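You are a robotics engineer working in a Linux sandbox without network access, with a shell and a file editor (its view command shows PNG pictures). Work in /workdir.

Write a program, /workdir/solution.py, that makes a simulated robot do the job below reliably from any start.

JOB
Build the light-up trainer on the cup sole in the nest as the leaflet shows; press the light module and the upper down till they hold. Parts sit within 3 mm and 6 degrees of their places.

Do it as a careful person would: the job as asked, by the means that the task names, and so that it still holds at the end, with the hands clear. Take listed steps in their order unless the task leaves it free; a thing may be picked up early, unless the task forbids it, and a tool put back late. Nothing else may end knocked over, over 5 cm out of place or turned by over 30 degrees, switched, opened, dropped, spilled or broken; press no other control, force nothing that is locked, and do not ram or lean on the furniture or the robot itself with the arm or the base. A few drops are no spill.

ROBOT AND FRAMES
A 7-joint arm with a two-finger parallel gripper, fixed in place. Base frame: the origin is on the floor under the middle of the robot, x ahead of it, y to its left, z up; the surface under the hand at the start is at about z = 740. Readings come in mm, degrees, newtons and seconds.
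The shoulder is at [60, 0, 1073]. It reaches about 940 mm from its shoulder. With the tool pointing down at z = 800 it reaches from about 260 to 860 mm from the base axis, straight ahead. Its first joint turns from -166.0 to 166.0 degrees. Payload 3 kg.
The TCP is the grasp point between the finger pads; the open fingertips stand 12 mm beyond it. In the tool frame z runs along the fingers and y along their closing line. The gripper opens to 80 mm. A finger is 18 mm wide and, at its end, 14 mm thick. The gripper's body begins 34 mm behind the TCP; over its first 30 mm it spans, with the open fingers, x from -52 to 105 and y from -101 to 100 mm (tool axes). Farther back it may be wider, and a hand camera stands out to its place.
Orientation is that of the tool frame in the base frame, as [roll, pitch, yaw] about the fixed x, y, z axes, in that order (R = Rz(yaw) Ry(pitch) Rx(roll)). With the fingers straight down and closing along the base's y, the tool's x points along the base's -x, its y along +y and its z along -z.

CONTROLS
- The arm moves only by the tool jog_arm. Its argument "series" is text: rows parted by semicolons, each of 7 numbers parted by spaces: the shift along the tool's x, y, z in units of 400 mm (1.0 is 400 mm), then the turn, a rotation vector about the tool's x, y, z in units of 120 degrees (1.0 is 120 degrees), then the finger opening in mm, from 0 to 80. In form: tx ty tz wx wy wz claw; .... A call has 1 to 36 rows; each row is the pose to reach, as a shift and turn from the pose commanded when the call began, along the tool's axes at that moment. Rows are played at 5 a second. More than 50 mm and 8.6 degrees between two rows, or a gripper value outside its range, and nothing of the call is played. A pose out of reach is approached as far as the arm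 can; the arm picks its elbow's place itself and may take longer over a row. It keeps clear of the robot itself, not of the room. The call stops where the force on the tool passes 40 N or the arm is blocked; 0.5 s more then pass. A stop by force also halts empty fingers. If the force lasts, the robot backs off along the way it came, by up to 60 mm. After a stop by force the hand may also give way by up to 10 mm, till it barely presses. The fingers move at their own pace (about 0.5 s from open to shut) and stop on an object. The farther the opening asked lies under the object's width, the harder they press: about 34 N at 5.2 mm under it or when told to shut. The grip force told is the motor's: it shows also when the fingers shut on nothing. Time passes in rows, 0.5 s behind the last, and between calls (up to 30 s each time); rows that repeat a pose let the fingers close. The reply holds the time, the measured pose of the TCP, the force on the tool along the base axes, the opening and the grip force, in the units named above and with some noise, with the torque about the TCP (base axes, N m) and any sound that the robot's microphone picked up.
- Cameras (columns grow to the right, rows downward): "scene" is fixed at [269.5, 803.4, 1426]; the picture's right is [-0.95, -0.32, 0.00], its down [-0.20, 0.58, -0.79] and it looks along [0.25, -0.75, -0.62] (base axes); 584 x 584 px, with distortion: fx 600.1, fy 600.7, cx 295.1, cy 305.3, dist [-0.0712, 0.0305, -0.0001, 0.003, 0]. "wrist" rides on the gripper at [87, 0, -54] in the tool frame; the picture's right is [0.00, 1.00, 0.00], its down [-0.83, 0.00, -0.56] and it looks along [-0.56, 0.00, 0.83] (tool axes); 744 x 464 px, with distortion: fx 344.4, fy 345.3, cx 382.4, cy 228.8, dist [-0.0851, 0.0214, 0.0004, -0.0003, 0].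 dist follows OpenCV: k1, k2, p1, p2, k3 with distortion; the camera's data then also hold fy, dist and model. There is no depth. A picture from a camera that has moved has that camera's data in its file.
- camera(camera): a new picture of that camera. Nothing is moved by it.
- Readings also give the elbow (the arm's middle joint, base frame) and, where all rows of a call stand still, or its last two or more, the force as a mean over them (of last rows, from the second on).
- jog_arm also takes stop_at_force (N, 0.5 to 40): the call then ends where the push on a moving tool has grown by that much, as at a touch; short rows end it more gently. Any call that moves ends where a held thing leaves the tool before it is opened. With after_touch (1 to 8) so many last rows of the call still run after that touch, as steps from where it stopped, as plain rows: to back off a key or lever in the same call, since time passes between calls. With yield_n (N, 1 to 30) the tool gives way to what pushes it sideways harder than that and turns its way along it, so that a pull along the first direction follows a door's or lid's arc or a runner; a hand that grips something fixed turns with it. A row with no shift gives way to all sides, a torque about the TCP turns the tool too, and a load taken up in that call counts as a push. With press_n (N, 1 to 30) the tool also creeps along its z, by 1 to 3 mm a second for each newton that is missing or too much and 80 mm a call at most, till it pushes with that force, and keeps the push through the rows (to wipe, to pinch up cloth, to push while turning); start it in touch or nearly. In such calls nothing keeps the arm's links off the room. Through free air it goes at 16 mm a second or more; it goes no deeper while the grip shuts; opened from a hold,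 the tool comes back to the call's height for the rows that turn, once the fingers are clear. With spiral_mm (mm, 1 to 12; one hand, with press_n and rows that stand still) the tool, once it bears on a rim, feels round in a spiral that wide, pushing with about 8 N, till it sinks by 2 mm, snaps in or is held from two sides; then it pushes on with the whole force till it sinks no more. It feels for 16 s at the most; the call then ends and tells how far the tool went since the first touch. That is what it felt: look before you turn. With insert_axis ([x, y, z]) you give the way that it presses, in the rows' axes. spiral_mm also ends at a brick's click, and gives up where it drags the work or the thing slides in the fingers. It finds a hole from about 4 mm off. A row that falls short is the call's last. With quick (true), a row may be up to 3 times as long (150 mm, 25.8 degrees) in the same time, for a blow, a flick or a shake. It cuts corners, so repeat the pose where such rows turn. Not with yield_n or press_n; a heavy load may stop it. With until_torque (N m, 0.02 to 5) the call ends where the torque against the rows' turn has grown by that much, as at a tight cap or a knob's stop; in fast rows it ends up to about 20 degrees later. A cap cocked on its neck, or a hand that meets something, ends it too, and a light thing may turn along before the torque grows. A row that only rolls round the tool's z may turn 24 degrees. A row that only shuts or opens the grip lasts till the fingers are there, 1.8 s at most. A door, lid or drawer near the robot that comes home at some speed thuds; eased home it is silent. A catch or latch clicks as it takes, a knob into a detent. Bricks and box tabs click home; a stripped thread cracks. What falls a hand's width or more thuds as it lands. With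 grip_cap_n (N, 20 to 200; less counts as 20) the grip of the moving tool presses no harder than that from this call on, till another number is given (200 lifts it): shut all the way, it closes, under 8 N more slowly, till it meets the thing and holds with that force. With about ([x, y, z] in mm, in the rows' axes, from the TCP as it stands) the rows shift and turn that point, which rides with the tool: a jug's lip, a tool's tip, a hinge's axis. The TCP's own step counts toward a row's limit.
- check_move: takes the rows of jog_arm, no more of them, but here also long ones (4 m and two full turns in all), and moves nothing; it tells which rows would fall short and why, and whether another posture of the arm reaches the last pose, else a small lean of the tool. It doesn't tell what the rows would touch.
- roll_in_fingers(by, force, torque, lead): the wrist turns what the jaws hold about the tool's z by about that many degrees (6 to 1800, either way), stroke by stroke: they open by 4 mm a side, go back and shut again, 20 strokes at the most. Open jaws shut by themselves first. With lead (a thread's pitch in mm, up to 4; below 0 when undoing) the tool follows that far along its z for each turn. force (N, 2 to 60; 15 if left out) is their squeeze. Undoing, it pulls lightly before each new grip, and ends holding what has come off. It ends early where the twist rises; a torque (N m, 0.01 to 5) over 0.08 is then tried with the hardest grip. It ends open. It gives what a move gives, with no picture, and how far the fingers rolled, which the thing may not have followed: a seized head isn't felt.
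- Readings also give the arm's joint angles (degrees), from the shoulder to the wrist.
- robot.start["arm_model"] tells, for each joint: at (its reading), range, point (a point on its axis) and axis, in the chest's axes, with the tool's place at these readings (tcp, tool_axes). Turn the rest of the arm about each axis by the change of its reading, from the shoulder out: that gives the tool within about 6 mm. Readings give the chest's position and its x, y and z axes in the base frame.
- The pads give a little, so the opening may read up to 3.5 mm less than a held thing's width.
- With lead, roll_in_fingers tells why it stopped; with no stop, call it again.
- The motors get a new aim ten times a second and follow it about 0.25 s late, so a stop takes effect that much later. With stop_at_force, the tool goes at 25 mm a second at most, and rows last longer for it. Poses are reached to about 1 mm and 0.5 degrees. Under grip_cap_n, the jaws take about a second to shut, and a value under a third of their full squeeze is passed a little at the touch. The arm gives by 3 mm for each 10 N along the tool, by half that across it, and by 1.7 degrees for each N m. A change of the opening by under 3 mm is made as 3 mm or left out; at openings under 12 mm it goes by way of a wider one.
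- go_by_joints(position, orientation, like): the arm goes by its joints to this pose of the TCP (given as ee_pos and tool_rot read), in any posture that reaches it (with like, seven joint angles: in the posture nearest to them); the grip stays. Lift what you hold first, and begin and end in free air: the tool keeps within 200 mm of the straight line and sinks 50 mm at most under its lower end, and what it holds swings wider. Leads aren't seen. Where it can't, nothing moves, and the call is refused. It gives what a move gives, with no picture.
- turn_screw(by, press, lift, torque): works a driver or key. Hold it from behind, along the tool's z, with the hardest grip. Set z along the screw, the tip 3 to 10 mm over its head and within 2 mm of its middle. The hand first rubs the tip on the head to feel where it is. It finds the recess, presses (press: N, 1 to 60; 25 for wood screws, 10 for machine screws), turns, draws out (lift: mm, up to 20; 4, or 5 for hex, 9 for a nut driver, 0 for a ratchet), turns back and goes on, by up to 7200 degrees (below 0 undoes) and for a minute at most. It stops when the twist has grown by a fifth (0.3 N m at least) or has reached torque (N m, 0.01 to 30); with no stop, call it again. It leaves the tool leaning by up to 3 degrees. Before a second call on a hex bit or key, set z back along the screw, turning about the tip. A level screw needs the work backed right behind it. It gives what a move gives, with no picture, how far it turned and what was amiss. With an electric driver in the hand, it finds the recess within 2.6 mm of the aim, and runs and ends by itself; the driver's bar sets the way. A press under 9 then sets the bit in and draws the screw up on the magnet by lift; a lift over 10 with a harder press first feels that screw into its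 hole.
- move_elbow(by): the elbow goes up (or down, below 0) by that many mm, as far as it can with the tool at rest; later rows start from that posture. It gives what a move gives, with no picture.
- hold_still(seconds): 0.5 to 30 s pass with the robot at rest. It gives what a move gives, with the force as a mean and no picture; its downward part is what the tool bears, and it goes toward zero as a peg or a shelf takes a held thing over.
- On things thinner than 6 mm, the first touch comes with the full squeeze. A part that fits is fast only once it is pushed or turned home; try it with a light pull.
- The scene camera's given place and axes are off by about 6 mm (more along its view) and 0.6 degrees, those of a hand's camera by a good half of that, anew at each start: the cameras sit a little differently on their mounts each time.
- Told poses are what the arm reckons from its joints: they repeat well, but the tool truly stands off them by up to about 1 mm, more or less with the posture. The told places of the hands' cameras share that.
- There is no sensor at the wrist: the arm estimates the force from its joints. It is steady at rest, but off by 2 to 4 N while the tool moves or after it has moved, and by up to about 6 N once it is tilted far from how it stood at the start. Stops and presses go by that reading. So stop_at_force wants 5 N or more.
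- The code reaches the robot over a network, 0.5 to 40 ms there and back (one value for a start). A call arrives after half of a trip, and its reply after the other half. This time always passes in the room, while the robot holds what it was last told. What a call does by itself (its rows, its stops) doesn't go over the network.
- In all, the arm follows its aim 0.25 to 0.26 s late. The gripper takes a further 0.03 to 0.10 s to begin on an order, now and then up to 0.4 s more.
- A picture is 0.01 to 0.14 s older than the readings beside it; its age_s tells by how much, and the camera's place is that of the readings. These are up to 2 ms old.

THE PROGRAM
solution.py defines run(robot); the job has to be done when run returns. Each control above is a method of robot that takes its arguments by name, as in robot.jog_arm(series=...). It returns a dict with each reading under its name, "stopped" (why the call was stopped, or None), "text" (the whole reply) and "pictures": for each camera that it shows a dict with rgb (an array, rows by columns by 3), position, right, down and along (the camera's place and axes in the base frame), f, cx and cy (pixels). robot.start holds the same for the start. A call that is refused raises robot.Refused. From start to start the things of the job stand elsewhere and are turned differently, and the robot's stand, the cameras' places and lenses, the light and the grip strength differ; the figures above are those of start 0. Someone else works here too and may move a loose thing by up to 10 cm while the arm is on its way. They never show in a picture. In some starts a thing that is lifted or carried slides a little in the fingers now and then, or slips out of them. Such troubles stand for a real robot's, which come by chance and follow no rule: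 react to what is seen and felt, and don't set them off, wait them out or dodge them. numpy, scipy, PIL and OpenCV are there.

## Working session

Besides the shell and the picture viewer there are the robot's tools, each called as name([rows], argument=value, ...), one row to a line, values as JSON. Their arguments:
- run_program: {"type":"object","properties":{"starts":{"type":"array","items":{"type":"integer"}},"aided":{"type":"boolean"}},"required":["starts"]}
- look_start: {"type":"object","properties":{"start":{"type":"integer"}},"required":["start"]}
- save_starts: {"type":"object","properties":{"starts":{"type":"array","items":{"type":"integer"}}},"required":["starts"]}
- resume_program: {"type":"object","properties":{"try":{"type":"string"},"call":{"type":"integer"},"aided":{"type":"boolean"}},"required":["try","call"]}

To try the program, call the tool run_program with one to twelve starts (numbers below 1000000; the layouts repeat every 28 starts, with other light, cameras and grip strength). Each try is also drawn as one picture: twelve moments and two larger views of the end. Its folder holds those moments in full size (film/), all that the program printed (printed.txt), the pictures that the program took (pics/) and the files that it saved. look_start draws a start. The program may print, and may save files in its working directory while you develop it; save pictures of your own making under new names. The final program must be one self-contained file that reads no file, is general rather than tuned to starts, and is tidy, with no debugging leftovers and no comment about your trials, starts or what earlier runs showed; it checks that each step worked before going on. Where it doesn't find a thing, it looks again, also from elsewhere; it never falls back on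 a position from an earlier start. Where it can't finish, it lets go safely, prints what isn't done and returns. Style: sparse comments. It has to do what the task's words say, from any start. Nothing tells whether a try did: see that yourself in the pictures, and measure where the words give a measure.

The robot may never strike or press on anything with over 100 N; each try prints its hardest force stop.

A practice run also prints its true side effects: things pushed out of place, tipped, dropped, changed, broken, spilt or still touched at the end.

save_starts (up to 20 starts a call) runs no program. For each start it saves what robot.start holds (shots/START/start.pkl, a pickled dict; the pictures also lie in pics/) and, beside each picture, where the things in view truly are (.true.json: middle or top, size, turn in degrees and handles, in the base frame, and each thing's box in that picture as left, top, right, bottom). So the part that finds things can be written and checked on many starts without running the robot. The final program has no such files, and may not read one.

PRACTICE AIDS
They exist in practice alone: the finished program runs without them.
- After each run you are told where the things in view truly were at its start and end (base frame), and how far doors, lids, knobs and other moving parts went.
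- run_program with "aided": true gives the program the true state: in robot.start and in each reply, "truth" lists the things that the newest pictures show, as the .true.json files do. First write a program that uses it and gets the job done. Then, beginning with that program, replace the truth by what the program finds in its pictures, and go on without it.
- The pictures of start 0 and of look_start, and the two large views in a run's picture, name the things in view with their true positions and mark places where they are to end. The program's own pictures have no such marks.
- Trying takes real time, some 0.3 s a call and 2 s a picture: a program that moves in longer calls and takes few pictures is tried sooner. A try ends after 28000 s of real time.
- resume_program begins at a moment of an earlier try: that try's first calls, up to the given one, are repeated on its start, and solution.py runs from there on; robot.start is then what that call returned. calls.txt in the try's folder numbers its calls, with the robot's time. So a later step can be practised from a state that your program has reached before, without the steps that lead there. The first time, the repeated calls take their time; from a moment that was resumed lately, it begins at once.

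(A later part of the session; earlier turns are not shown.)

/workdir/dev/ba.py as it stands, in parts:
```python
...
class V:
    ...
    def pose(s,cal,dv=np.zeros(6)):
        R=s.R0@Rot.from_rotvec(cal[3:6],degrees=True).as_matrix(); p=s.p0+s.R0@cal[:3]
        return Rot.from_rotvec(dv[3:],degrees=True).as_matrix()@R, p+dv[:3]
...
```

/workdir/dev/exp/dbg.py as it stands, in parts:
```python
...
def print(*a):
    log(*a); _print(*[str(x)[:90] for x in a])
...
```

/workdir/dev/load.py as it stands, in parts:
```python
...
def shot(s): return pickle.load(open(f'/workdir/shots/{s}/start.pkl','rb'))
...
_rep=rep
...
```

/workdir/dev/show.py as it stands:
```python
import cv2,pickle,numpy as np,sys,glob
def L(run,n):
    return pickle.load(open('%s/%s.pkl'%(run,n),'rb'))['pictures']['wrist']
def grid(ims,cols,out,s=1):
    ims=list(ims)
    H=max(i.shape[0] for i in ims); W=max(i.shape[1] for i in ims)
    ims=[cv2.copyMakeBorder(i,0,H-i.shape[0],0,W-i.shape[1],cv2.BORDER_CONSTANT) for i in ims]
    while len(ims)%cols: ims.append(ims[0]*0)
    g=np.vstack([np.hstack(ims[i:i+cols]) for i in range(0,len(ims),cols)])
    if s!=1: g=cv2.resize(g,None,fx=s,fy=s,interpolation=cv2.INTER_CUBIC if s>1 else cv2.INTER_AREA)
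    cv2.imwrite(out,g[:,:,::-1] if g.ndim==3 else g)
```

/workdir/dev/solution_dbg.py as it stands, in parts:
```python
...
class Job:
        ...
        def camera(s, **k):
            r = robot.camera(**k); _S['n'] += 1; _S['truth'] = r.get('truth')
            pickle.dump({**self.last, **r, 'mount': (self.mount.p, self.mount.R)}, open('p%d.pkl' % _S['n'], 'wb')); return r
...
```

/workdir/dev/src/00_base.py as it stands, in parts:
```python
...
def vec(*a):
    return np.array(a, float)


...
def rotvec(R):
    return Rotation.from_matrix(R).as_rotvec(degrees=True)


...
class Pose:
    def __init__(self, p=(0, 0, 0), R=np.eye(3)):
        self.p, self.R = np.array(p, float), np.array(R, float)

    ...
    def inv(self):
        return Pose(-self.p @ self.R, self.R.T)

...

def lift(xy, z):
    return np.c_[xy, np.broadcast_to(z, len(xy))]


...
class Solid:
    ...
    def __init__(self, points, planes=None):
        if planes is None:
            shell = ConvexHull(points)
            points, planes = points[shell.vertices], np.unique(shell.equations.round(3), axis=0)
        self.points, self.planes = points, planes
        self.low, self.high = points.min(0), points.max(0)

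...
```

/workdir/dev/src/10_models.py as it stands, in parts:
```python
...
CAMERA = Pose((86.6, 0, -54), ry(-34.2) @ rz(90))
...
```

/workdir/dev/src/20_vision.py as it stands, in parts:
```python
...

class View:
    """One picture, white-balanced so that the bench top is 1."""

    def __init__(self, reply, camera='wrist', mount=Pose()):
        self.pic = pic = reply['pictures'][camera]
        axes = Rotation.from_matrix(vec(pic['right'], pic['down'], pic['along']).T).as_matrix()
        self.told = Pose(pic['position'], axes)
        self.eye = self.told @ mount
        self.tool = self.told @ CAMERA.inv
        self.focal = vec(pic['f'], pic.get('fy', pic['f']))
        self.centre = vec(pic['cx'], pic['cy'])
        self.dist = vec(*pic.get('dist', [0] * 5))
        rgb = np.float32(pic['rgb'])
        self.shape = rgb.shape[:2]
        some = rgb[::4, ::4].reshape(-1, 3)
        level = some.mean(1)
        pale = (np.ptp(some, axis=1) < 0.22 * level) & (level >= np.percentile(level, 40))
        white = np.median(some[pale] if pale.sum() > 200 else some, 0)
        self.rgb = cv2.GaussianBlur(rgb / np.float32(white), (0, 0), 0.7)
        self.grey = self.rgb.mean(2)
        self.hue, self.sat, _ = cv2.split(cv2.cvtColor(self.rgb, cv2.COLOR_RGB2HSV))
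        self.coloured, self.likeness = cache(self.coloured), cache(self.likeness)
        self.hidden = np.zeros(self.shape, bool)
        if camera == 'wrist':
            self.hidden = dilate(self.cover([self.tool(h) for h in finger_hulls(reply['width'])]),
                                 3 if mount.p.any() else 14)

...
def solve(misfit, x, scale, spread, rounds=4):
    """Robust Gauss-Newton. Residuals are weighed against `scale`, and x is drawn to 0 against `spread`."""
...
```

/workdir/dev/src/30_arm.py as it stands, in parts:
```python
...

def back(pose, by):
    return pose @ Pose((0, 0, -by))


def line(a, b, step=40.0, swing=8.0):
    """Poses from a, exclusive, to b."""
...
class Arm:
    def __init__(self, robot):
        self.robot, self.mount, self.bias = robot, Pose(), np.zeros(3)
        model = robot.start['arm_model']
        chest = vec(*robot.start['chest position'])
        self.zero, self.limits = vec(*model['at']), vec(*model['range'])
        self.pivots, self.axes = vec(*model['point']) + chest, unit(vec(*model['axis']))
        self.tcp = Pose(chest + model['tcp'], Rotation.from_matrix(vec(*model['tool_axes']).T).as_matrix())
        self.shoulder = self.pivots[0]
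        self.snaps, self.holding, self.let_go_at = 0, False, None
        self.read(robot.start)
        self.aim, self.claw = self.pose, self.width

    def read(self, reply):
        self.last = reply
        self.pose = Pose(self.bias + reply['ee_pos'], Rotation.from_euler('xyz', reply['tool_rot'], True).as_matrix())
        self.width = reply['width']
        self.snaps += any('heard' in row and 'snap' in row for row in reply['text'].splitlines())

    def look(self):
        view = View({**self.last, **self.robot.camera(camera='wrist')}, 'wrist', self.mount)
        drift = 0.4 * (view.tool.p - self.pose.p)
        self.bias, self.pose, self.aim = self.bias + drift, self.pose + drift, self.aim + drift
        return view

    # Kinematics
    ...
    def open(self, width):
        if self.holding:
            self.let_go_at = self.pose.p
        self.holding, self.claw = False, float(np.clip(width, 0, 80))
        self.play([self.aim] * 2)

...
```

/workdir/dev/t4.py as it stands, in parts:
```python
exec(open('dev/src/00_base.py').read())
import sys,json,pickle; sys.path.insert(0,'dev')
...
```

View /workdir/dev/a.png

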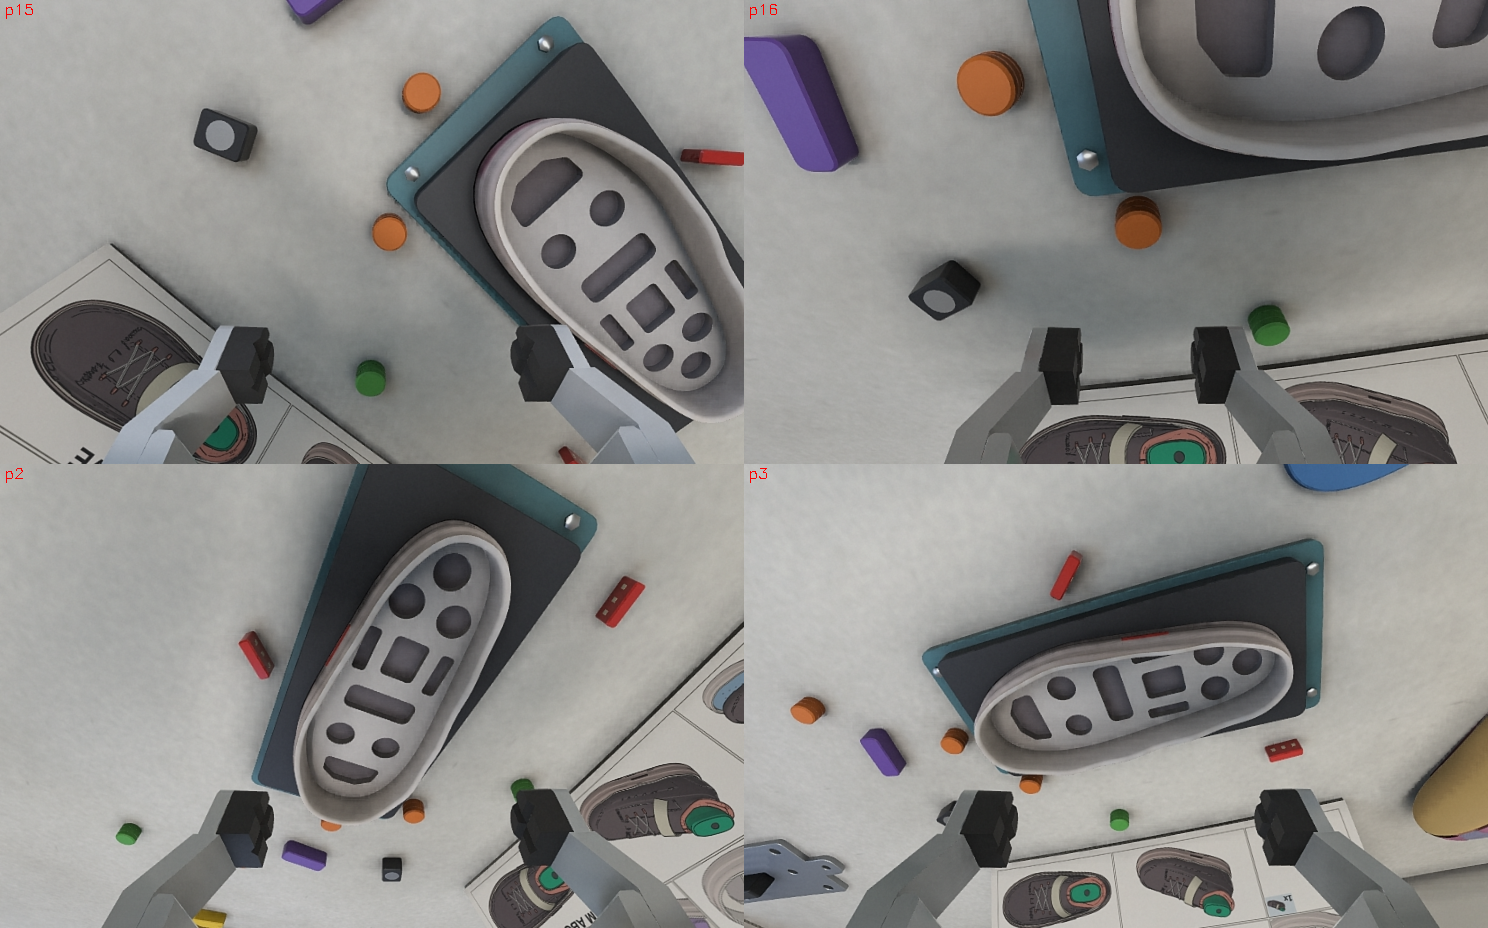

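```bash
cd /workdir; cat > dev/t26.py <<'E'
exec(open('/workdir/dev/load.py').read())
for run in ('31:1','31:16','31:8'):
  D=[];C=[]
  for n in range(1,90):
    try: r=_rep(run,'p%d'%n)
    except Exception: break
    v=View(r); T=Pose(r['ee_pos'],Rotation.from_euler('xyz',r['tool_rot'],True).as_matrix())
    D.append(v.tool.p-T.p); C.append(np.r_[(T.inv@v.told).p,rotvec(CAMERA.R.T@(T.inv@v.told).R)])
  D=vec(*D);C=vec(*C)
  print(run,len(D),'base',D.mean(0),D.std(0),'diff',np.diff(D,axis=0).std(0)/1.41,'tool',C.mean(0),C.std(0)); print(D[:30].T)
print(list(_rep('31:1','p3').keys())); print(_rep('31:1','p3')['text'])
E
python dev/t26.py
```

```text
31:1 89 base [ 0.35  0.11 -0.19] [0.19 0.15 0.16] diff [0.19 0.15 0.15] tool [ 86.5   -0.07 -53.77  -0.02  -0.01  -0.01] [0.3  0.24 0.15 0.04 0.03 0.03]
[[ 0.4   0.43  0.45  0.42  0.51  0.02  0.33  0.36  0.24  0.25  0.58  0.27  0.38  0.15  0.46  0.39  0.57  0.43  0.2   0.43  0.42  0.37  0.44  0.31  0.14  0.41  0.15  0.48  0.24  0.12]
 [-0.03  0.15  0.02  0.04  0.28  0.02  0.32  0.33  0.08  0.13  0.    0.16  0.28  0.07 -0.07  0.26  0.28  0.02  0.08  0.09  0.14  0.26  0.16 -0.07  0.19 -0.    0.03  0.17 -0.12  0.1 ]
 [ 0.11 -0.15 -0.41 -0.06  0.01  0.03 -0.56 -0.47 -0.22 -0.32 -0.2  -0.36 -0.4  -0.37  0.11 -0.06 -0.11 -0.09 -0.29 -0.18 -0.3  -0.13 -0.33  0.04 -0.19 -0.04 -0.27 -0.34 -0.29 -0.03]]
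31:16 32 base [ 0.09  0.64 -5.96] [2.2  1.84 0.42] diff [1.39 1.58 0.55] tool [ 83.01  -0.07 -48.38  -0.03   0.04  -0.05] [0.24 0.38 0.18 0.04 0.06 0.04]
[[ 2.66  3.83  3.66  0.05 -1.72 -3.12 -1.85  0.09  0.22 -1.17 -1.67 -2.08 -1.85 -1.88  0.31  3.33  1.46  3.21  1.5   3.3   1.37  2.9   1.06 -2.7  -0.72 -2.21 -0.89 -2.61 -0.58 -3.14]
 [ 2.89 -1.3   1.72  0.85  3.27 -2.29 -1.39  3.78  2.27  1.88  1.16  0.9   3.05  1.32  1.46  1.82  0.45  2.11  0.84  1.76  0.82  2.63  1.04 -2.35 -1.12 -2.74 -0.7  -1.99 -0.93 -2.16]
 [-5.58 -5.74 -5.44 -6.65 -5.72 -5.67 -6.05 -5.59 -6.24 -6.49 -5.78 -6.08 -5.68 -6.05 -6.35 -5.39 -6.41 -5.62 -6.4  -5.73 -6.3  -5.58 -6.62 -5.72 -6.27 -5.14 -6.52 -5.63 -6.4  -5.5 ]]
31:8 89 base [ 0.05 -0.34 -0.02] [0.18 0.17 0.18] diff [0.18 0.15 0.15] tool [ 86.65  -0.07 -53.97   0.     0.     0.01] [0.3  0.33 0.15 0.08 0.05 0.04]
[[ 0.02  0.18  0.15 -0.19  0.25 -0.25 -0.29  0.14 -0.23 -0.08  0.1   0.17  0.01  0.17 -0.19  0.09 -0.09 -0.05 -0.42  0.1   0.2   0.23  0.18 -0.07  0.13  0.14  0.21  0.25 -0.11 -0.03]
 [-0.   -0.37 -0.45 -0.33 -0.4  -0.4  -0.26 -0.2  -0.48 -0.47 -0.33 -0.52 -0.46 -0.44 -0.06 -0.2  -0.29 -0.28 -0.5  -0.24 -0.37 -0.35 -0.15  0.11  0.1  -0.5  -0.62 -0.53 -0.42 -0.6 ]
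 [-0.28 -0.2  -0.43 -0.26 -0.01  0.22  0.22  0.04 -0.12 -0.04  0.36 -0.01 -0.15 -0.16 -0.08  0.04 -0.12 -0.12  0.14  0.21  0.01 -0.12 -0.26 -0.12  0.3   0.11 -0.04 -0.01 -0.2  -0.  ]]
['stopped', 'text', 'clock', 'ee_pos', 'tool_rot', 'ft_force', 'mean force', 'torque', 'width', 'gripper_force', 'joint angles', 'elbow', "joints allow a turn about the tool's z of", 'chest position', 'chest axes', 'truth', 'pictures', 'taken', 'mount']
taken
```

```bash
cd /workdir; python - <<'E'
import re
p='dev/src/20_vision.py'; s=open(p).read()
s=s.replace("""    def __init__(self, reply, camera='wrist', mount=Pose()):
        self.pic = pic = reply['pictures'][camera]
        axes = Rotation.from_matrix(vec(pic['right'], pic['down'], pic['along']).T).as_matrix()
        self.told = Pose(pic['position'], axes)
        self.eye = self.told @ mount
        self.tool = self.told @ CAMERA.inv
""","""    def __init__(self, reply, camera='wrist', mount=Pose(), ahead=0.0):
        self.pic = pic = reply['pictures'][camera]
        self.told = told_pose(pic)
        self.eye = self.told @ mount
        self.tool = back(self.told, ahead) @ CAMERA.inv
""")
s=s.replace("""class View:
""","""def told_pose(pic):
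    return Pose(pic['position'], Rotation.from_matrix(vec(pic['right'], pic['down'], pic['along']).T).as_matrix())


class View:
""")
open(p,'w').write(s)
p='dev/src/30_arm.py'; s=open(p).read()
s=s.replace("""def back(pose, by):
    return pose @ Pose((0, 0, -by))


""","")
s=s.replace("""        self.read(robot.start)
        self.aim, self.claw = self.pose, self.width
""","""        self.evidence = np.c_[np.diag([0.3, 0.3, 0.3, 0.001]), np.zeros(4)]
        self.read(robot.start)
        self.aim, self.claw = self.pose, min(self.width, 80.0)
        self.compare(robot.start['pictures']['wrist'])
""")
s=s.replace("""    def look(self):
        view = View({**self.last, **self.robot.camera(camera='wrist')}, 'wrist', self.mount)
        drift = 0.4 * (view.tool.p - self.pose.p)
        self.bias, self.pose, self.aim = self.bias + drift, self.pose + drift, self.aim + drift
        return view
""","""    def compare(self, pic):
        \"\"\"Fits the bias of the tool's readings, and how far the camera's told place lies ahead along its view.\"\"\"
        A = np.c_[np.eye(3), pic['along']]
        self.evidence += A.T @ np.c_[A, (told_pose(pic) @ CAMERA.inv).p - self.last['ee_pos']]
        *bias, ahead = np.linalg.solve(self.evidence[:, :4], self.evidence[:, 4])
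        self.pose, self.aim = self.pose + (bias - self.bias), self.aim + (bias - self.bias)
        self.bias = vec(*bias)
        return ahead

    def look(self):
        reply = {**self.last, **self.robot.camera(camera='wrist')}
        return View(reply, 'wrist', self.mount, self.compare(reply['pictures']['wrist']))
""")
open(p,'w').write(s)
p='dev/src/00_base.py'; s=open(p).read()
s=s.replace("""def lift(xy, z):""","""def back(pose, by):
    return pose @ Pose((0, 0, -by))


def lift(xy, z):""")
open(p,'w').write(s)
E
cat > dev/t26.py <<'E'
exec(open('/workdir/dev/load.py').read())
from types import SimpleNamespace as NS
for run in ('31:1','31:16','31:8','31:2','31:3','31:21'):
  a=Arm(NS(start=shot(int(run[3:]))))
  o=[]
  for n in range(1,90):
    try: r=_rep(run,'p%d'%n)
    except Exception: break
    a.read(r); d=a.compare(r['pictures']['wrist'])
    if n in(1,6,15,30,80): o.append(np.r_[a.bias,d].round(2))
  print(run,*o)
E
python dev/t26.py; for s in 21 23; do echo == $s; grep -n -v 'examine\|last look\|lower\|track\|survey' runs/031_start$s/log.txt | cut -c1-250 | head -90; done
```

```text
31:1 [ 0.25  0.01 -0.01  0.01] [0.31 0.06 0.01 0.12] [ 0.34  0.09 -0.12  0.1 ] [ 0.33  0.09 -0.11  0.09] [ 0.35  0.1  -0.09  0.1 ]
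31:16 [ 0.16  0.06 -0.05  6.82] [ 0.13 -0.1   0.06  6.9 ] [ 0.2  -0.13  0.01  6.73] [ 0.26 -0.13 -0.09  6.58]
31:8 [-0.04 -0.18  0.02  0.24] [-0.   -0.33  0.03  0.2 ] [-0.01 -0.36  0.03  0.1 ] [ 0.03 -0.33 -0.03  0.01] [ 0.06 -0.33 -0.07 -0.05]
31:2 [ 0.21  0.03 -0.18  0.1 ] [ 0.35 -0.1  -0.25 -0.11] [ 0.24 -0.1  -0.07  0.01] [ 0.2  -0.16  0.03  0.11] [ 0.25 -0.12 -0.06 -0.02]
31:3 [-0.03  0.31  0.03  0.3 ] [ 0.23  0.27 -0.07 -0.07] [ 0.34  0.21 -0.25 -0.26] [ 0.38  0.23 -0.2  -0.19] [ 0.34  0.19 -0.03 -0.03]
31:21 [-0.31  0.1  -0.12  0.41] [-0.23  0.24 -0.15  0.05] [-0.22  0.27 -0.03  0.01] [-0.26  0.25 -0.06  0.02] [-0.28  0.22 -0.09  0.03]
== 21
1:    4 p1 nest 0.7785652 (395.8 530.1 761.6 | 0.0 0.0 -46.0)
2:   24 p6 calibrated (4.8 2.5 -1.3 | -0.1 -0.4 0.4) (396.5 535.0 760.9 | 0.0 0.0 -45.9) 0.21617243661245755
6:   73 p17 gripped 17.2 held (-0.1 0.0 -0.2 | 0.0 0.0 0.0) seen (-0.2 -0.0 -1.1 | 0.0 1.0 -0.0) 0.98 N 35.5
8:   79 p18 hover heel pod slide [-0.01  0.    0.18] -0.4 0.96 17.2 35.0
10:   98 p18 felt [-86.1   0.    8.4] -0.59
11:  104 p19 sits heel pod (-0.3 1.3 0.0 | 0.0 0.0 0.0) 0.66 0.96 [('heel ', -87, 1, 1, 106, 0), ('cup s', 1, 3, 5, 0, 0)]
14:  119 p22 gripped 17.6 held (-0.3 0.0 0.0 | 0.0 0.0 0.0) seen (-0.3 -0.0 -0.4 | -0.0 -0.1 0.0) 0.32 N 35.0
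16:  124 p23 hover heel pod slide [ 0.01 -0.   -0.2 ] 0.8 0.44 17.6 34.7
18:  147 p23 felt [-64.   15.5   8.4] -1.05
19:  151 p24 sits heel pod (-1.1 1.5 0.0 | 0.0 0.0 0.0) 0.71 1.0 [('heel ', -87, 1, 1, 106, 0), ('heel ', -64, 16, 1, 76, 0), ('cup s', 2, 3, 5, 0, 0)]
22:  167 p27 gripped 17.2 held (-0.1 0.0 0.1 | 0.0 0.0 0.0) seen (-0.3 -0.0 -1.3 | 0.0 1.1 -0.0) 0.62 N 34.6
24:  173 p28 hover heel pod slide [-0.03  0.    0.39] -1.4 0.39 17.2 35.6
26:  193 p28 felt [-64.  -15.5   8.4] -0.78
27:  197 p29 sits heel pod (-2.3 1.6 0.0 | 0.0 0.0 0.0) 0.94 1.0 [('heel ', -88, 1, 1, 106, 0), ('heel ', -64, -14, 1, 141, 0), ('heel ', -65, 17, 1, 76, 0), ('cup s', 1, 3, 5, 0, 0)]
28:  197 p29 Trouble: the heel pod does not sit right
29:  197 p29   at (-0.8 27.6 104.9 | -179.9 -26.0 -90.4) 0.0 None [('heel ', -88, 1, 1, 106, 0), ('heel ', -64, -14, 1, 141, 0), ('heel ', -65, 17, 1, 76, 0), ('cup s', 1, 3, 5, 0, 0)]
30:  212 p32 strays [((339.6 568.2 755.6 | 7.9 -1.1 172.6), 0.92)]
31:  212 p32 search heel pod ((-64.1 -16.8 -5.4 | 7.9 -1.1 -141.6), array([-64.59, -15.89,   2.03]), False) [('heel ', -88, 1, 1, 106, 0), ('heel ', -64, -14, 1, 141, 0), ('heel ', -65, 17, 1, 76, 0), ('cup s', 1, 3, 5, 0, 0)]
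32:  212 p32 Trouble: the heel pod cannot be taken where it lies
33:  212 p32   at (-66.7 -20.1 123.6 | 179.5 -16.9 69.2) 0.0 None [('heel ', -88, 1, 1, 106, 0), ('heel ', -64, -14, 1, 141, 0), ('heel ', -65, 17, 1, 76, 0), ('cup s', 1, 3, 5, 0, 0)]
34:  227 p35 strays [((339.4 568.9 755.1 | -0.4 -4.0 -124.8), 0.87)]
35:  227 p35 search heel pod ((-64.7 -16.5 -5.9 | -0.4 -4.0 -78.9), array([-64.7 , -15.96,   1.6 ]), False) [('heel ', -88, 1, 1, 106, 0), ('heel ', -64, -14, 1, 141, 0), ('heel ', -65, 17, 1, 76, 0), ('cup s', 1, 3, 5, 0, 0)]
36:  234 p35 felt [-64.  -15.5   8.4] -1.08
37:  238 p36 sits heel pod (-1.9 0.8 0.0 | 0.0 0.0 0.0) 0.83 1.0 [('heel ', -88, 1, 1, 106, 0), ('heel ', -64, -14, 1, 141, 0), ('heel ', -65, 17, 1, 76, 0), ('cup s', 1, 3, 5, 0, 0)]
41:  258 p40 gripped 28.8 held (-0.2 0.0 -0.3 | 0.0 0.0 0.0) seen (0.2 0.0 -0.4 | 0.0 -2.8 -0.0) 0.99 N 33.8
43:  262 p41 hover light bar slide [-0.01 -0.    0.44] -1.2 0.98 28.8 34.7
45:  276 p41 felt [-27.   22.    8.4] -1.14
46:  280 p42 sits light bar (-0.6 0.2 0.0 | 0.0 0.0 0.1) 0.57 0.93 [('light', -26, 26, 1, -179, 0), ('cup s', 1, 2, 5, 0, 0)]
49:  302 p45 gripped 28.8 held (-0.0 0.0 0.4 | 0.0 0.0 0.0) seen (0.2 -0.0 0.5 | 0.0 -1.2 -0.0) 0.82 N 34.2
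51:  310 p46 hover light bar slide [-0.01  0.   -0.03] 3.4 0.64 28.8 35.2
53:  328 p46 felt [-27.  -22.    8.4] -0.87
54:  332 p47 sits light bar (-1.5 0.0 0.0 | 0.0 0.0 0.7) 0.78 1.0 [('light', -27, 25, 1, -179, 0), ('light', -26, -24, 1, 0, 0), ('cup s', 1, 3, 5, 0, 0)]
57:  351 p50 gripped 26.8 held (0.1 0.0 0.3 | 0.0 0.0 0.0) seen (0.3 0.0 0.2 | 0.0 -0.9 0.0) 0.49 N 28.6
59:  357 p51 hover light module slide [ 0.   -0.    0.12] 0.1 0.31 26.8 29.2
61:  375 p51 felt [-29.    0.    8.4] 1.23
62:  377 p51 press 12 [-29.71   1.12   9.43] 0
63:  379 p51 press 22 [-29.43   1.12   8.33] 1
64:  383 p52 sits light module (-0.6 0.6 0.0 | 0.0 0.0 0.1) 0.7 0.81 [('light', -28, 1, 2, 179, 0), ('cup s', 2, 3, 5, 0, 0)]
66:  388 p53 shift arch support [ 34. 758. 758.  42.  -0.   0.] [  32.  688.  758. -106.    0.    0.]
68:  402 p55 gripped 47.2 held (0.1 0.0 0.3 | 0.0 0.0 0.0) seen (0.1 -0.0 1.8 | -0.0 -0.0 0.0) 0.43 N 28.4
71:  432 p58 gripped 16.8 held (-0.0 0.0 -0.2 | 0.0 0.0 0.0) seen (-0.2 -0.0 -0.3 | -0.0 0.9 -0.0) 0.38 N 30.2
73:  438 p59 hover arch support slide [0.   0.   0.11] 0.2 0.36 16.8 29.8
75:  459 p59 felt [9.  0.  8.4] -0.89
76:  462 p60 sits arch support (-0.2 -0.4 0.0 | 0.0 0.0 0.3) 0.99 1.0 [('arch ', 10, 0, 1, 0, 0), ('cup s', 2, 2, 5, 0, 0)]
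79:  478 p63 gripped 17.6 held (0.3 0.0 0.1 | 0.0 0.0 0.0) seen (0.4 0.0 -0.4 | -0.0 -0.1 0.0) 0.38 N 35.0
81:  482 p64 hover forefoot pod slide [ 0.01 -0.   -0.19] 0.8 0.43 17.6 35.5
83:  502 p64 felt [44.  20.   8.4] -1.11
84:  505 p65 sits forefoot pod (0.2 -0.4 0.0 | 0.0 0.0 0.0) 0.67 0.99 [('foref', 45, 21, 1, -29, 0), ('cup s', 3, 1, 5, 0, 0)]
87:  523 p68 gripped 17.6 held (0.1 0.0 0.0 | 0.0 0.0 0.0) seen (0.0 0.0 -0.4 | 0.0 0.6 -0.0) 0.51 N 35.5
89:  528 p69 hover forefoot pod slide [-0.   -0.    0.08] -0.4 0.44 17.6 35.3
91:  545 p69 felt [ 44.  -16.    8.4] -1.27
92:  549 p70 sits forefoot pod (-0.4 -0.5 0.0 | 0.0 0.0 0.0) 0.73 1.0 [('foref', 45, -15, 1, 73, 0), ('foref', 44, 21, 1, -29, 0), ('cup s', 2, 1, 5, 0, 0)]
95:  570 p73 gripped 20.0 held (0.1 0.0 0.0 | 0.0 0.0 0.0) seen (-0.0 0.0 -0.1 | -0.0 0.7 0.0) 0.35 N 34.1
97:  576 p74 hover toe pad slide [-0.   -0.    0.41] -0.6 0.58 20.0 33.9
100:  606 p74 felt [80.   4.1  8.4] -0.98
101:  610 p75 sits toe pad (2.3 -1.8 0.0 | 0.0 0.0 0.2) 0.59 1.0 [('toe p', 82, 4, 1, 0, 0), ('cup s', 2, 0, 5, 0, 0)]
102:  610 p75 Trouble: the toe pad does not sit right
103:  610 p75   at (0.3 28.1 104.6 | 179.8 -26.1 -90.1) 0.0 None [('toe p', 82, 4, 1, 0, 0), ('cup s', 2, 0, 5, 0, 0)]
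104:  624 p78 strays [((456.8 481.3 756.2 | 3.6 1.5 -45.9), 0.88)]
105:  624 p78 search toe pad ((81.3 3.6 -4.7 | 3.6 1.5 -0.2), array([81.47,  3.11,  2.77]), False) [('toe p', 82, 4, 1, 0, 0), ('cup s', 2, 0, 5, 0, 0)]
106:  632 p78 felt [80.   4.1  8.4] -0.8
107:  636 p79 sits toe pad (3.5 -1.9 0.0 | 0.0 0.0 0.4) 0.67 1.0 [('toe p', 82, 4, 1, 0, 0), ('cup s', 2, 0, 5, 0, 0)]
108:  636 p79 Trouble: the toe pad does not sit right
109:  636 p79   at (-0.5 -27.7 105.0 | 179.9 -26.0 89.9) 0.0 None [('toe p', 82, 4, 1, 0, 0), ('cup s', 2, 0, 5, 0, 0)]
110:  649 p82 strays [((455.8 481.5 756.8 | -1.6 9.0 -46.4), 0.83)]
111:  649 p82 search toe pad ((80.4 3.1 -4.1 | -1.6 9.0 -0.7), array([81.59,  3.27,  3.27]), False) [('toe p', 82, 4, 1, 0, 0), ('cup s', 2, 0, 5, 0, 0)]
112:  649 p82 Trouble: the toe pad cannot be taken where it lies
113:  649 p82   at (84.6 7.6 124.0 | 179.9 -16.8 -133.9) 0.0 None [('toe p', 82, 4, 1, 0, 0), ('cup s', 2, 0, 5, 0, 0)]
114:  663 p85 strays [((456.7 481.2 756.2 | 1.6 2.3 -45.6), 0.83)]
115:  663 p85 search toe pad ((81.3 3.4 -4.7 | 1.6 2.3 0.1), array([81.57,  3.2 ,  2.79]), False) [('toe p', 82, 4, 1, 0, 0), ('cup s', 2, 0, 5, 0, 0)]
116:  663 p85 Trouble: the toe pad cannot be taken where it lies
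117:  663 p85   at (78.8 -0.9 124.3 | -179.7 -17.3 56.1) 0.0 None [('toe p', 82, 4, 1, 0, 0), ('cup s', 2, 0, 5, 0, 0)]
118:  677 p88 strays [((455.8 481.5 756.3 | -1.5 8.3 -46.3), 0.89)]
119:  677 p88 search toe pad ((80.4 3.0 -4.6 | -1.5 8.3 -0.7), array([81.51,  3.19,  2.8 ]), False) [('toe p', 82, 4, 1, 0, 0), ('cup s', 2, 0, 5, 0, 0)]
120:  677 p88 Trouble: the toe pad cannot be taken where it lies
121:  677 p88   at (85.1 6.9 124.4 | 179.7 -17.0 -133.8) 0.0 None [('toe p', 82, 4, 1, 0, 0), ('cup s', 2, 0, 5, 0, 0)]
122:  690 p91 strays [((456.5 481.2 756.2 | 0.8 2.4 -45.9), 0.85)]
123:  690 p91 search toe pad ((81.1 3.3 -4.8 | 0.8 2.4 -0.3), array([81.44,  3.22,  2.71]), False) [('toe p', 82, 4, 1, 0, 0), ('cup s', 2, 0, 5, 0, 0)]
124:  690 p91 Trouble: the toe pad cannot be taken where it lies
125:  690 p91   at (79.3 -0.6 124.1 | -179.7 -16.9 56.3) 0.0 None [('toe p', 82, 4, 1, 0, 0), ('cup s', 2, 0, 5, 0, 0)]
126:  704 p94 strays [((455.8 481.4 757.0 | -1.6 8.2 -46.3), 0.86)]
127:  704 p94 search toe pad ((80.4 2.9 -3.9 | -1.6 8.2 -0.7), array([81.5 ,  3.14,  3.48]), False) [('toe p', 82, 4, 1, 0, 0), ('cup s', 2, 0, 5, 0, 0)]
128:  704 p94 Trouble: the toe pad cannot be taken where it lies
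129:  704 p94   at (85.1 6.7 123.8 | 179.7 -17.1 -133.8) 0.0 None [('toe p', 82, 4, 1, 0, 0), ('cup s', 2, 0, 5, 0, 0)]
130:  717 p97 strays [((456.9 481.1 756.4 | 4.1 1.6 -45.7), 0.85)]
131:  717 p97 search toe pad ((81.5 3.6 -4.5 | 4.1 1.6 0.0), array([81.68,  3.05,  2.96]), False) [('toe p', 82, 4, 1, 0, 0), ('cup s', 2, 0, 5, 0, 0)]
132:  717 p97 Trouble: the toe pad cannot be taken where it lies
133:  717 p97   at (79.1 -0.8 124.4 | -179.9 -17.0 56.3) 0.0 None [('toe p', 82, 4, 1, 0, 0), ('cup s', 2, 0, 5, 0, 0)]
134:  732 p100 strays [((455.9 481.4 756.7 | -1.8 8.2 -46.2), 0.88)]
135:  732 p100 search toe pad ((80.5 3.1 -4.3 | -1.8 8.2 -0.6), array([81.61,  3.28,  3.14]), False) [('toe p', 82, 4, 1, 0, 0), ('cup s', 2, 0, 5, 0, 0)]
== 23
1:    4 p1 nest 0.7539991 (431.5 495.8 761.6 | 0.0 0.0 -44.0)
2:   24 p6 calibrated (2.4 2.5 -3.1 | -0.5 -0.3 0.5) (433.7 500.6 760.9 | 0.0 0.0 -45.4) 0.12862255286685975
6:   72 p17 gripped 17.8 held (-0.1 0.0 -0.3 | 0.0 0.0 0.0) seen (-0.3 -0.0 -1.3 | 0.0 1.1 0.0) 0.98 N 24.4
8:   77 p18 hover heel pod slide [-0.01  0.    0.26] -0.5 1.0 17.8 24.0
10:  107 p18 felt [-86.1   0.    8.4] -0.38
11:  113 p19 sits heel pod (-0.7 1.3 0.0 | 0.0 0.0 0.0) 0.73 1.0 [('heel ', -88, 0, 1, -76, 0), ('cup s', 1, 1, 5, 0, 0)]
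14:  132 p22 gripped 17.2 held (0.1 0.0 -0.1 | 0.0 0.0 0.0) seen (0.0 -0.0 0.0 | 0.0 0.9 0.0) 0.53 N 35.1
16:  136 p23 hover heel pod slide [-0.   0.   0.6] 0.3 0.72 17.6 34.9
18:  154 p23 felt [-64.   15.5   8.4] 0.41
19:  158 p24 sits heel pod (-0.4 0.9 0.0 | 0.0 0.0 0.0) 0.69 1.0 [('heel ', -64, 16, 1, 26, 0), ('heel ', -88, -1, 1, -76, 0), ('cup s', 1, 1, 5, 0, 0)]
22:  177 p27 gripped 17.4 held (0.1 0.0 -0.3 | 0.0 0.0 0.0) seen (-0.0 0.0 -0.1 | 0.0 0.7 -0.0) 0.61 N 34.9
24:  183 p28 hover heel pod slide [0.   0.   0.09] -0.6 0.48 17.4 35.1
32:  248 p28 felt [-64.  -15.5   8.4] 0.53
33:  252 p29 sits heel pod (0.1 -0.4 0.0 | 0.0 0.0 0.0) 0.6 0.99 [('heel ', -63, 14, 1, 26, 0), ('heel ', -63, -17, 1, 141, 0), ('heel ', -89, -1, 1, -76, 0), ('cup s', 1, 0, 5, 0, 0)]
37:  272 p33 gripped 28.8 held (-0.1 0.0 -0.1 | 0.0 0.0 0.0) seen (0.2 -0.0 0.2 | -0.0 -2.3 -0.0) 0.98 N 34.7
39:  277 p34 hover light bar slide [0.  0.  0.3] -1.1 0.99 28.8 34.7
41:  294 p34 felt [-27.   22.    8.4] 0.79
42:  298 p35 sits light bar (0.3 -0.5 0.0 | 0.0 0.0 -0.0) 0.58 0.92 [('light', -26, 24, 1, -179, 0), ('cup s', 1, 0, 5, 0, 0)]
44:  302 p36 shift light bar [ 34. 760. 756.  24.   0.   0.] [ 33. 661. 756. -65.   0.   0.]
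46:  317 p38 gripped 6.9 held (-0.1 0.0 0.2 | 0.0 0.0 0.0) seen (-0.2 -0.0 0.2 | 0.0 0.6 0.0) 0.67 N 34.9
49:  345 p41 gripped 28.8 held (-0.2 0.0 0.1 | 0.0 0.0 0.0) seen (-0.0 -0.0 0.1 | 0.0 -0.9 -0.0) 0.98 N 34.3
51:  350 p42 hover light bar slide [ 0.    0.   -0.04] 2.6 0.64 28.8 34.7
53:  370 p42 felt [-27.  -22.    8.4] 0.57
54:  374 p43 sits light bar (-0.2 -0.3 0.0 | 0.0 0.0 0.6) 0.72 1.0 [('light', -26, 24, 1, -179, 0), ('light', -26, -26, 1, -179, 0), ('cup s', 1, 0, 5, 0, 0)]
57:  388 p46 gripped 26.9 held (-0.1 0.0 0.0 | 0.0 0.0 0.0) seen (0.0 -0.0 0.3 | -0.0 -0.7 0.0) 0.58 N 34.9
59:  394 p47 hover light module slide [-0.    0.    0.15] 0.5 0.44 26.9 34.5
61:  410 p47 felt [-29.    0.    8.4] 2.15
62:  411 p47 press 12 [-28.84   0.64  10.25] 0
63:  413 p47 press 22 [-28.56   0.37   9.15] 1
64:  417 p48 sits light module (-0.2 0.3 0.0 | 0.0 0.0 0.4) 0.61 0.81 [('light', -29, -1, 2, 179, 0), ('cup s', 1, 0, 5, 0, 0)]
66:  422 p49 shift arch support [ 46. 770. 756. -24.   0.   0.] [  33.  661.  756. -101.    0.    0.]
68:  434 p51 gripped 47.0 held (0.2 0.0 0.1 | 0.0 0.0 0.0) seen (-0.1 0.0 0.0 | -0.0 2.3 -0.0) 0.97 N 34.5
69:  438 p51 Trouble: the part left the fingers
70:  438 p51   at (167.9 89.7 23.0 | 179.8 -0.0 -161.9) 40.1 stopped in row 12: the held thing left the tool; the commanded pose is now the measured one [('cup s', 1, 0, 5, 0, 0)]
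71:  451 p54 strays [((612.9 471.3 738.9 | 0.6 -6.0 -12.4), 0.9)]
72:  451 p54 search arch support ((146.3 107.1 -22.0 | 0.6 -6.0 33.2), array([145.68, 106.62, -14.57]), True) [('cup s', 1, 0, 5, 0, 0)]
75:  468 p57 gripped 17.0 held (0.3 0.0 0.1 | 0.0 0.0 0.0) seen (0.1 0.0 -0.2 | 0.0 1.3 -0.0) 0.63 N 24.6
77:  472 p58 hover arch support slide [-0.   -0.    0.23] -0.2 0.7 17.0 24.7
79:  492 p58 felt [9.  0.  8.4] 0.68
80:  496 p59 sits arch support (0.4 -0.3 0.0 | 0.0 0.0 0.3) 1.0 1.0 [('arch ', 10, -1, 1, 0, 0), ('cup s', 2, 0, 5, 0, 0)]
83:  511 p62 gripped 17.4 held (0.1 0.0 -0.0 | 0.0 0.0 0.0) seen (-0.0 -0.0 -1.5 | -0.0 1.3 -0.0) 0.69 N 34.7
85:  516 p63 hover forefoot pod slide [0.   0.   0.04] 0.0 0.58 17.4 35.2
87:  533 p63 felt [44.  20.   8.4] -0.24
88:  537 p64 sits forefoot pod (-0.2 -0.4 0.0 | 0.0 0.0 0.0) 0.67 0.99 [('foref', 44, 19, 1, 5, 0), ('cup s', 0, 0, 5, 0, 0)]
91:  549 p67 gripped 17.6 held (-0.1 0.0 0.3 | 0.0 0.0 0.0) seen (-0.3 0.0 -1.1 | -0.0 1.4 -0.0) 0.64 N 34.9
93:  553 p68 hover forefoot pod slide [-0.02  0.    0.09] -0.7 0.79 17.6 34.5
95:  568 p68 felt [ 44.  -16.    8.4] -0.22
96:  572 p69 sits forefoot pod (0.1 -0.1 0.0 | 0.0 0.0 0.0) 0.74 1.0 [('foref', 45, -16, 1, -74, 0), ('foref', 43, 19, 1, 6, 0), ('cup s', 0, 0, 5, 0, 0)]
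99:  589 p72 gripped 19.9 held (-0.0 0.0 0.0 | 0.0 0.0 0.0) seen (0.0 -0.0 -1.1 | 0.0 -0.2 0.0) 0.84 N 33.7
101:  594 p73 hover toe pad slide [0.  0.  0.6] 0.3 0.64 19.9 34.2
102:  596 p73 Trouble: the part left the fingers
103:  596 p73   at (80.1 4.9 29.1 | 180.0 -0.1 -90.0) 13.2 stopped in row 5: the held thing left the tool; the commanded pose is now the measured one [('toe p', 81, 4, 44, 0, 0), ('cup s', 1, 0, 5, 0, 0)]
104:  609 p76 strays [((493.2 447.5 756.5 | 0.6 -2.3 -45.7), 0.94)]
105:  609 p76 search toe pad ((80.5 4.4 -4.5 | 0.6 -2.3 -0.4), array([80.16,  4.33,  3.02]), False) [('toe p', 81, 4, 1, 0, 0), ('cup s', 1, 0, 5, 0, 0)]
106:  619 p76 felt [80.   4.1  8.4] 0.66
107:  623 p77 sits toe pad (1.8 0.2 0.0 | 0.0 0.0 -0.5) 0.39 1.0 [('toe p', 81, 4, 1, 0, 0), ('cup s', 1, 0, 5, 0, 0)]
108:  623 p77 Trouble: the toe pad does not sit right
109:  623 p77   at (0.0 -27.4 104.0 | 179.7 -26.0 90.3) 0.0 None [('toe p', 81, 4, 1, 0, 0), ('cup s', 1, 0, 5, 0, 0)]
110:  636 p80 strays [((493.1 447.2 756.9 | -4.2 -1.7 -45.2), 0.89)]
111:  636 p80 search toe pad ((80.6 4.1 -4.0 | -4.2 -1.7 0.1), array([80.39,  4.65,  3.43]), False) [('toe p', 81, 4, 1, 0, 0), ('cup s', 1, 0, 5, 0, 0)]
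112:  636 p80 Trouble: the toe pad cannot be taken where it lies
113:  636 p80   at (83.9 8.1 123.3 | -179.9 -16.8 -138.9) 0.0 None [('toe p', 81, 4, 1, 0, 0), ('cup s', 1, 0, 5, 0, 0)]
114:  649 p83 strays [((493.6 448.1 756.4 | 4.9 -0.7 -46.0), 0.92)]
115:  649 p83 search toe pad ((80.3 5.2 -4.5 | 4.9 -0.7 -0.6), array([80.21,  4.51,  2.93]), False) [('toe p', 81, 4, 1, 0, 0), ('cup s', 1, 0, 5, 0, 0)]
116:  649 p83 Trouble: the toe pad cannot be taken where it lies
117:  649 p83   at (77.2 0.7 123.5 | 179.9 -16.8 51.4) 0.0 None [('toe p', 81, 4, 1, 0, 0), ('cup s', 1, 0, 5, 0, 0)]
118:  662 p86 strays [((493.0 447.5 756.8 | -1.7 0.8 -45.2), 0.9)]
119:  662 p86 search toe pad ((80.3 4.3 -4.1 | -1.7 0.8 0.1), array([80.41,  4.56,  3.41]), False) [('toe p', 81, 4, 1, 0, 0), ('cup s', 1, 0, 5, 0, 0)]
120:  662 p86 Trouble: the toe pad cannot be taken where it lies
121:  662 p86   at (84.1 7.8 123.6 | 179.8 -17.1 -138.4) 0.0 None [('toe p', 81, 4, 1, 0, 0), ('cup s', 1, 0, 5, 0, 0)]
122:  676 p89 strays [((493.8 448.1 756.8 | 6.8 -0.6 -46.2), 0.92)]
123:  676 p89 search toe pad ((80.4 5.3 -4.2 | 6.8 -0.6 -0.9), array([80.32,  4.36,  3.26]), False) [('toe p', 81, 4, 1, 0, 0), ('cup s', 1, 0, 5, 0, 0)]
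124:  676 p89 Trouble: the toe pad cannot be taken where it lies
125:  676 p89   at (77.5 0.1 123.6 | 179.9 -16.8 51.5) 0.0 None [('toe p', 81, 4, 1, 0, 0), ('cup s', 1, 0, 5, 0, 0)]
126:  690 p92 strays [((493.0 447.6 756.2 | -1.2 1.1 -45.4), 0.94)]
127:  690 p92 search toe pad ((80.2 4.3 -4.7 | -1.2 1.1 -0.0), array([80.39,  4.46,  2.8 ]), False) [('toe p', 81, 4, 1, 0, 0), ('cup s', 1, 0, 5, 0, 0)]
128:  690 p92 Trouble: the toe pad cannot be taken where it lies
129:  690 p92   at (84.0 7.5 123.4 | 179.9 -17.3 -138.6) 0.0 None [('toe p', 81, 4, 1, 0, 0), ('cup s', 1, 0, 5, 0, 0)]
130:  703 p95 strays [((493.7 448.1 756.6 | 6.0 -0.8 -46.0), 0.93)]
131:  703 p95 search toe pad ((80.4 5.1 -4.4 | 6.0 -0.8 -0.6), array([80.23,  4.37,  3.08]), False) [('toe p', 81, 4, 1, 0, 0), ('cup s', 1, 0, 5, 0, 0)]
132:  703 p95 Trouble: the toe pad cannot be taken where it lies
133:  703 p95   at (77.2 0.7 123.7 | -179.8 -16.8 51.3) 0.0 None [('toe p', 81, 4, 1, 0, 0), ('cup s', 1, 0, 5, 0, 0)]
134:  716 p98 strays [((493.1 447.6 756.5 | -1.3 1.3 -45.4), 0.94)]
135:  716 p98 search toe pad ((80.3 4.4 -4.4 | -1.3 1.3 -0.1), array([80.47,  4.53,  3.1 ]), False) [('toe p', 81, 4, 1, 0, 0), ('cup s', 1, 0, 5, 0, 0)]
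136:  716 p98 Trouble: the toe pad cannot be taken where it lies
137:  716 p98   at (83.3 7.4 124.0 | -179.8 -17.2 -138.5) 0.0 None [('toe p', 81, 4, 1, 0, 0), ('cup s', 1, 0, 5, 0, 0)]
138:  721 p98 Not done: fitting the toe pad, fitting the midsole, fitting the upper
```

```bash
cd /workdir; for s in 21 23 ; do echo == $s; grep  'track\|lower' runs/031_start$s/log.txt | cut -c1-150 | head -60; done; for s in 1 2 3 8 6; do echo == $s; grep -c lower runs/031_start$s/log.txt; grep  'track' runs/031_start$s/log.txt | cut -c11-80 | tr '\n' ';'; done
```

```text
== 21
   79 p18 track [-0.64 -1.17  0.01] 206 0.21
   87 p18 lower [0. 0.] [ 0.11  0.63 -0.39] tip 4.01
  124 p23 track [-0.12  0.3   0.17] 256 0.15
  137 p23 lower [0. 0.] [-0.27  0.08  3.1 ] tip 7.75
  173 p28 track [ 0.6  -0.17 -0.09] 186 0.21
  184 p28 lower [0. 0.] [0.07 0.17 3.05] tip 7.72
  262 p41 track [ 0.15  1.1  -0.04] 236 0.12
  270 p41 lower [0. 0.] [ 0.33 -0.44  3.66] tip 7.96
  310 p46 track [ 0.12 -0.25 -0.02] 148 0.2
  320 p46 lower [0. 0.] [0.04 0.34 3.14] tip 8.13
  357 p51 track [-0.56  0.45  0.1 ] 188 0.21
  367 p51 lower [0. 0.] [ 0.37 -0.14  1.52] tip 6.43
  438 p59 track [ 0.56  0.86 -0.08] 125 0.14
  452 p59 lower [0. 0.] [0.15 0.18 0.63] tip 5.01
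  482 p64 track [-0.3   0.79  0.01] 99 0.15
  493 p64 lower [0. 0.] [-0.09 -0.35 -0.66] tip 4.09
  528 p69 track [ 0.85 -0.56  0.09] 57 0.11
  537 p69 lower [0. 0.] [ 0.26  0.15 -0.88] tip 3.73
  576 p74 track [0.33 0.56 0.13] 26 0.15
  589 p74 lower [0. 0.] [-0.32  0.28  4.78] tip 9.42
  598 p74 lower [1.2 0. ] [ 1.59 -0.05 -0.22] tip 4.42
== 23
   77 p18 track [-0.57 -0.49  0.01] 206 0.14
   91 p18 lower [0. 0.] [ 0.42  0.13 -0.04] tip 4.22
  136 p23 track [ 0.35  0.39 -0.  ] 258 0.11
  144 p23 lower [0. 0.] [0.24 0.68 3.97] tip 8.61
  183 p28 track [ 0.56  0.21 -0.18] 185 0.08
  189 p28 lower [0. 0.] [ 0.07 -0.25  4.61] tip 8.93
  200 p28 lower [1.2 0. ] [0.63 0.18 5.01] tip 9.33
  210 p28 lower [0.6 1. ] [0.9  1.17 5.91] tip 10.23
  214 p28 lower [-0.6  1. ] [-0.51  1.02  5.71] tip 10.03
  224 p28 lower [-1.2  0. ] [-1.07  0.02  5.81] tip 10.13
  230 p28 lower [-0.6 -1. ] [-0.28 -0.75  4.51] tip 8.83
  238 p28 lower [ 0.6 -1. ] [ 0.85 -1.02  4.31] tip 8.63
  277 p34 track [ 0.15  0.03 -0.05] 235 0.14
  286 p34 lower [0. 0.] [ 0.15 -0.2   4.38] tip 8.89
  350 p42 track [ 0.   -0.21  0.01] 149 0.11
  362 p42 lower [0. 0.] [0.21 0.06 3.89] tip 8.57
  394 p47 track [-0.17  0.18  0.04] 188 0.09
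  402 p47 lower [0. 0.] [-0.1   0.09  3.05] tip 7.65
  472 p58 track [-0.03  0.68  0.11] 126 0.11
  484 p58 lower [0. 0.] [ 0.94 -0.17  0.32] tip 4.98
  516 p63 track [ 0.17 -0.17  0.01] 99 0.17
  525 p63 lower [0. 0.] [-0.35 -0.56 -0.84] tip 3.76
  553 p68 track [-0.07  0.26  0.01] 56 0.12
  560 p68 lower [0. 0.] [-0.13  0.41 -0.98] tip 3.88
  594 p73 track [-0.53  0.15  0.09] 26 0.17
== 1
12
track [ 0.14 -0.2   0.01] 227 0.14;track [-0.31 -0.29  0.42] 266 0.24;track [ 0.05  0.19 -0.03] 189 0.09;track [ 0.31 -0.19 -0.05] 235 0.14;track [-0.29  0.27 -0.08] 149 0.1;track [-0.95  0.51 -0.43] 187 0.09;track [ 0.45 -0.05  0.17] 126 0.12;track [ 0.06  0.18 -0.05] 98 0.1;track [ 0.43 -0.15  0.12] 53 0.09;track [0.01 0.49 0.03] 26 0.18;== 2
17
track [-0.59 -0.31 -0.02] 212 0.1;track [0.49 0.13 0.13] 258 0.09;track [ 0.71 -0.07 -0.11] 184 0.14;track [-0.33  0.89 -0.06] 234 0.21;track [-0.07  0.02  0.04] 150 0.1;track [-0.09 -0.14  0.04] 188 0.09;track [ 0.41  0.24 -0.13] 126 0.11;track [-1.09  0.28 -0.08] 99 0.11;track [0.86 0.27 0.11] 58 0.08;track [-0.39  0.32  0.12] 26 0.16;== 3
12
track [0.35 0.11 0.02] 227 0.11;track [ 0.19 -0.57 -0.3 ] 258 0.1;track [ 0.11 -0.14 -0.06] 189 0.11;track [-0.18  0.13 -0.  ] 234 0.13;track [0.25 0.22 0.23] 151 0.11;track [ 0.1  -0.15  0.06] 187 0.11;track [-0.15  0.25 -0.07] 129 0.08;track [-0.17  0.16  0.12] 99 0.14;track [-0.21  0.54  0.08] 58 0.08;track [-0.    0.12  0.08] 25 0.1;== 8
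13
track [-0.03  0.25 -0.05] 165 0.18;track [-0.56  0.37 -0.03] 255 0.27;track [ 0.53 -0.34 -0.  ] 189 0.09;track [ 0.13  0.14 -0.2 ] 235 0.18;track [ 0.3  -0.22  0.16] 152 0.09;track [-1.07  0.77 -0.25] 187 0.09;track [ 0.63 -0.11  0.07] 127 0.11;track [ 0.88 -0.    0.21] 99 0.09;track [ 0.61 -1.1   0.28] 73 0.11;track [-0.37  0.12  0.02] 26 0.2;== 6
24
track [-0.28  0.03 -0.09] 203 0.2;track [ 0.51 -0.86  0.36] 200 0.27;track [ 0.09  0.34 -0.03] 211 0.22;track [-0.11  0.48 -0.11] 139 0.24;track [ 0.03 -0.05 -0.01] 217 0.34;track [-0.38 -0.64  0.04] 216 0.32; track [-0.2   0.69 -0.05] 188 0.29; track [ 0.33  1.   -0.02] 127 0.21; track [-0.23  0.1   0.07] 99 0.15; track [ 0.27  0.05 -0.1 ] 59 0.09; track [-0.22  0.04  0.08] 25 0.15;
```

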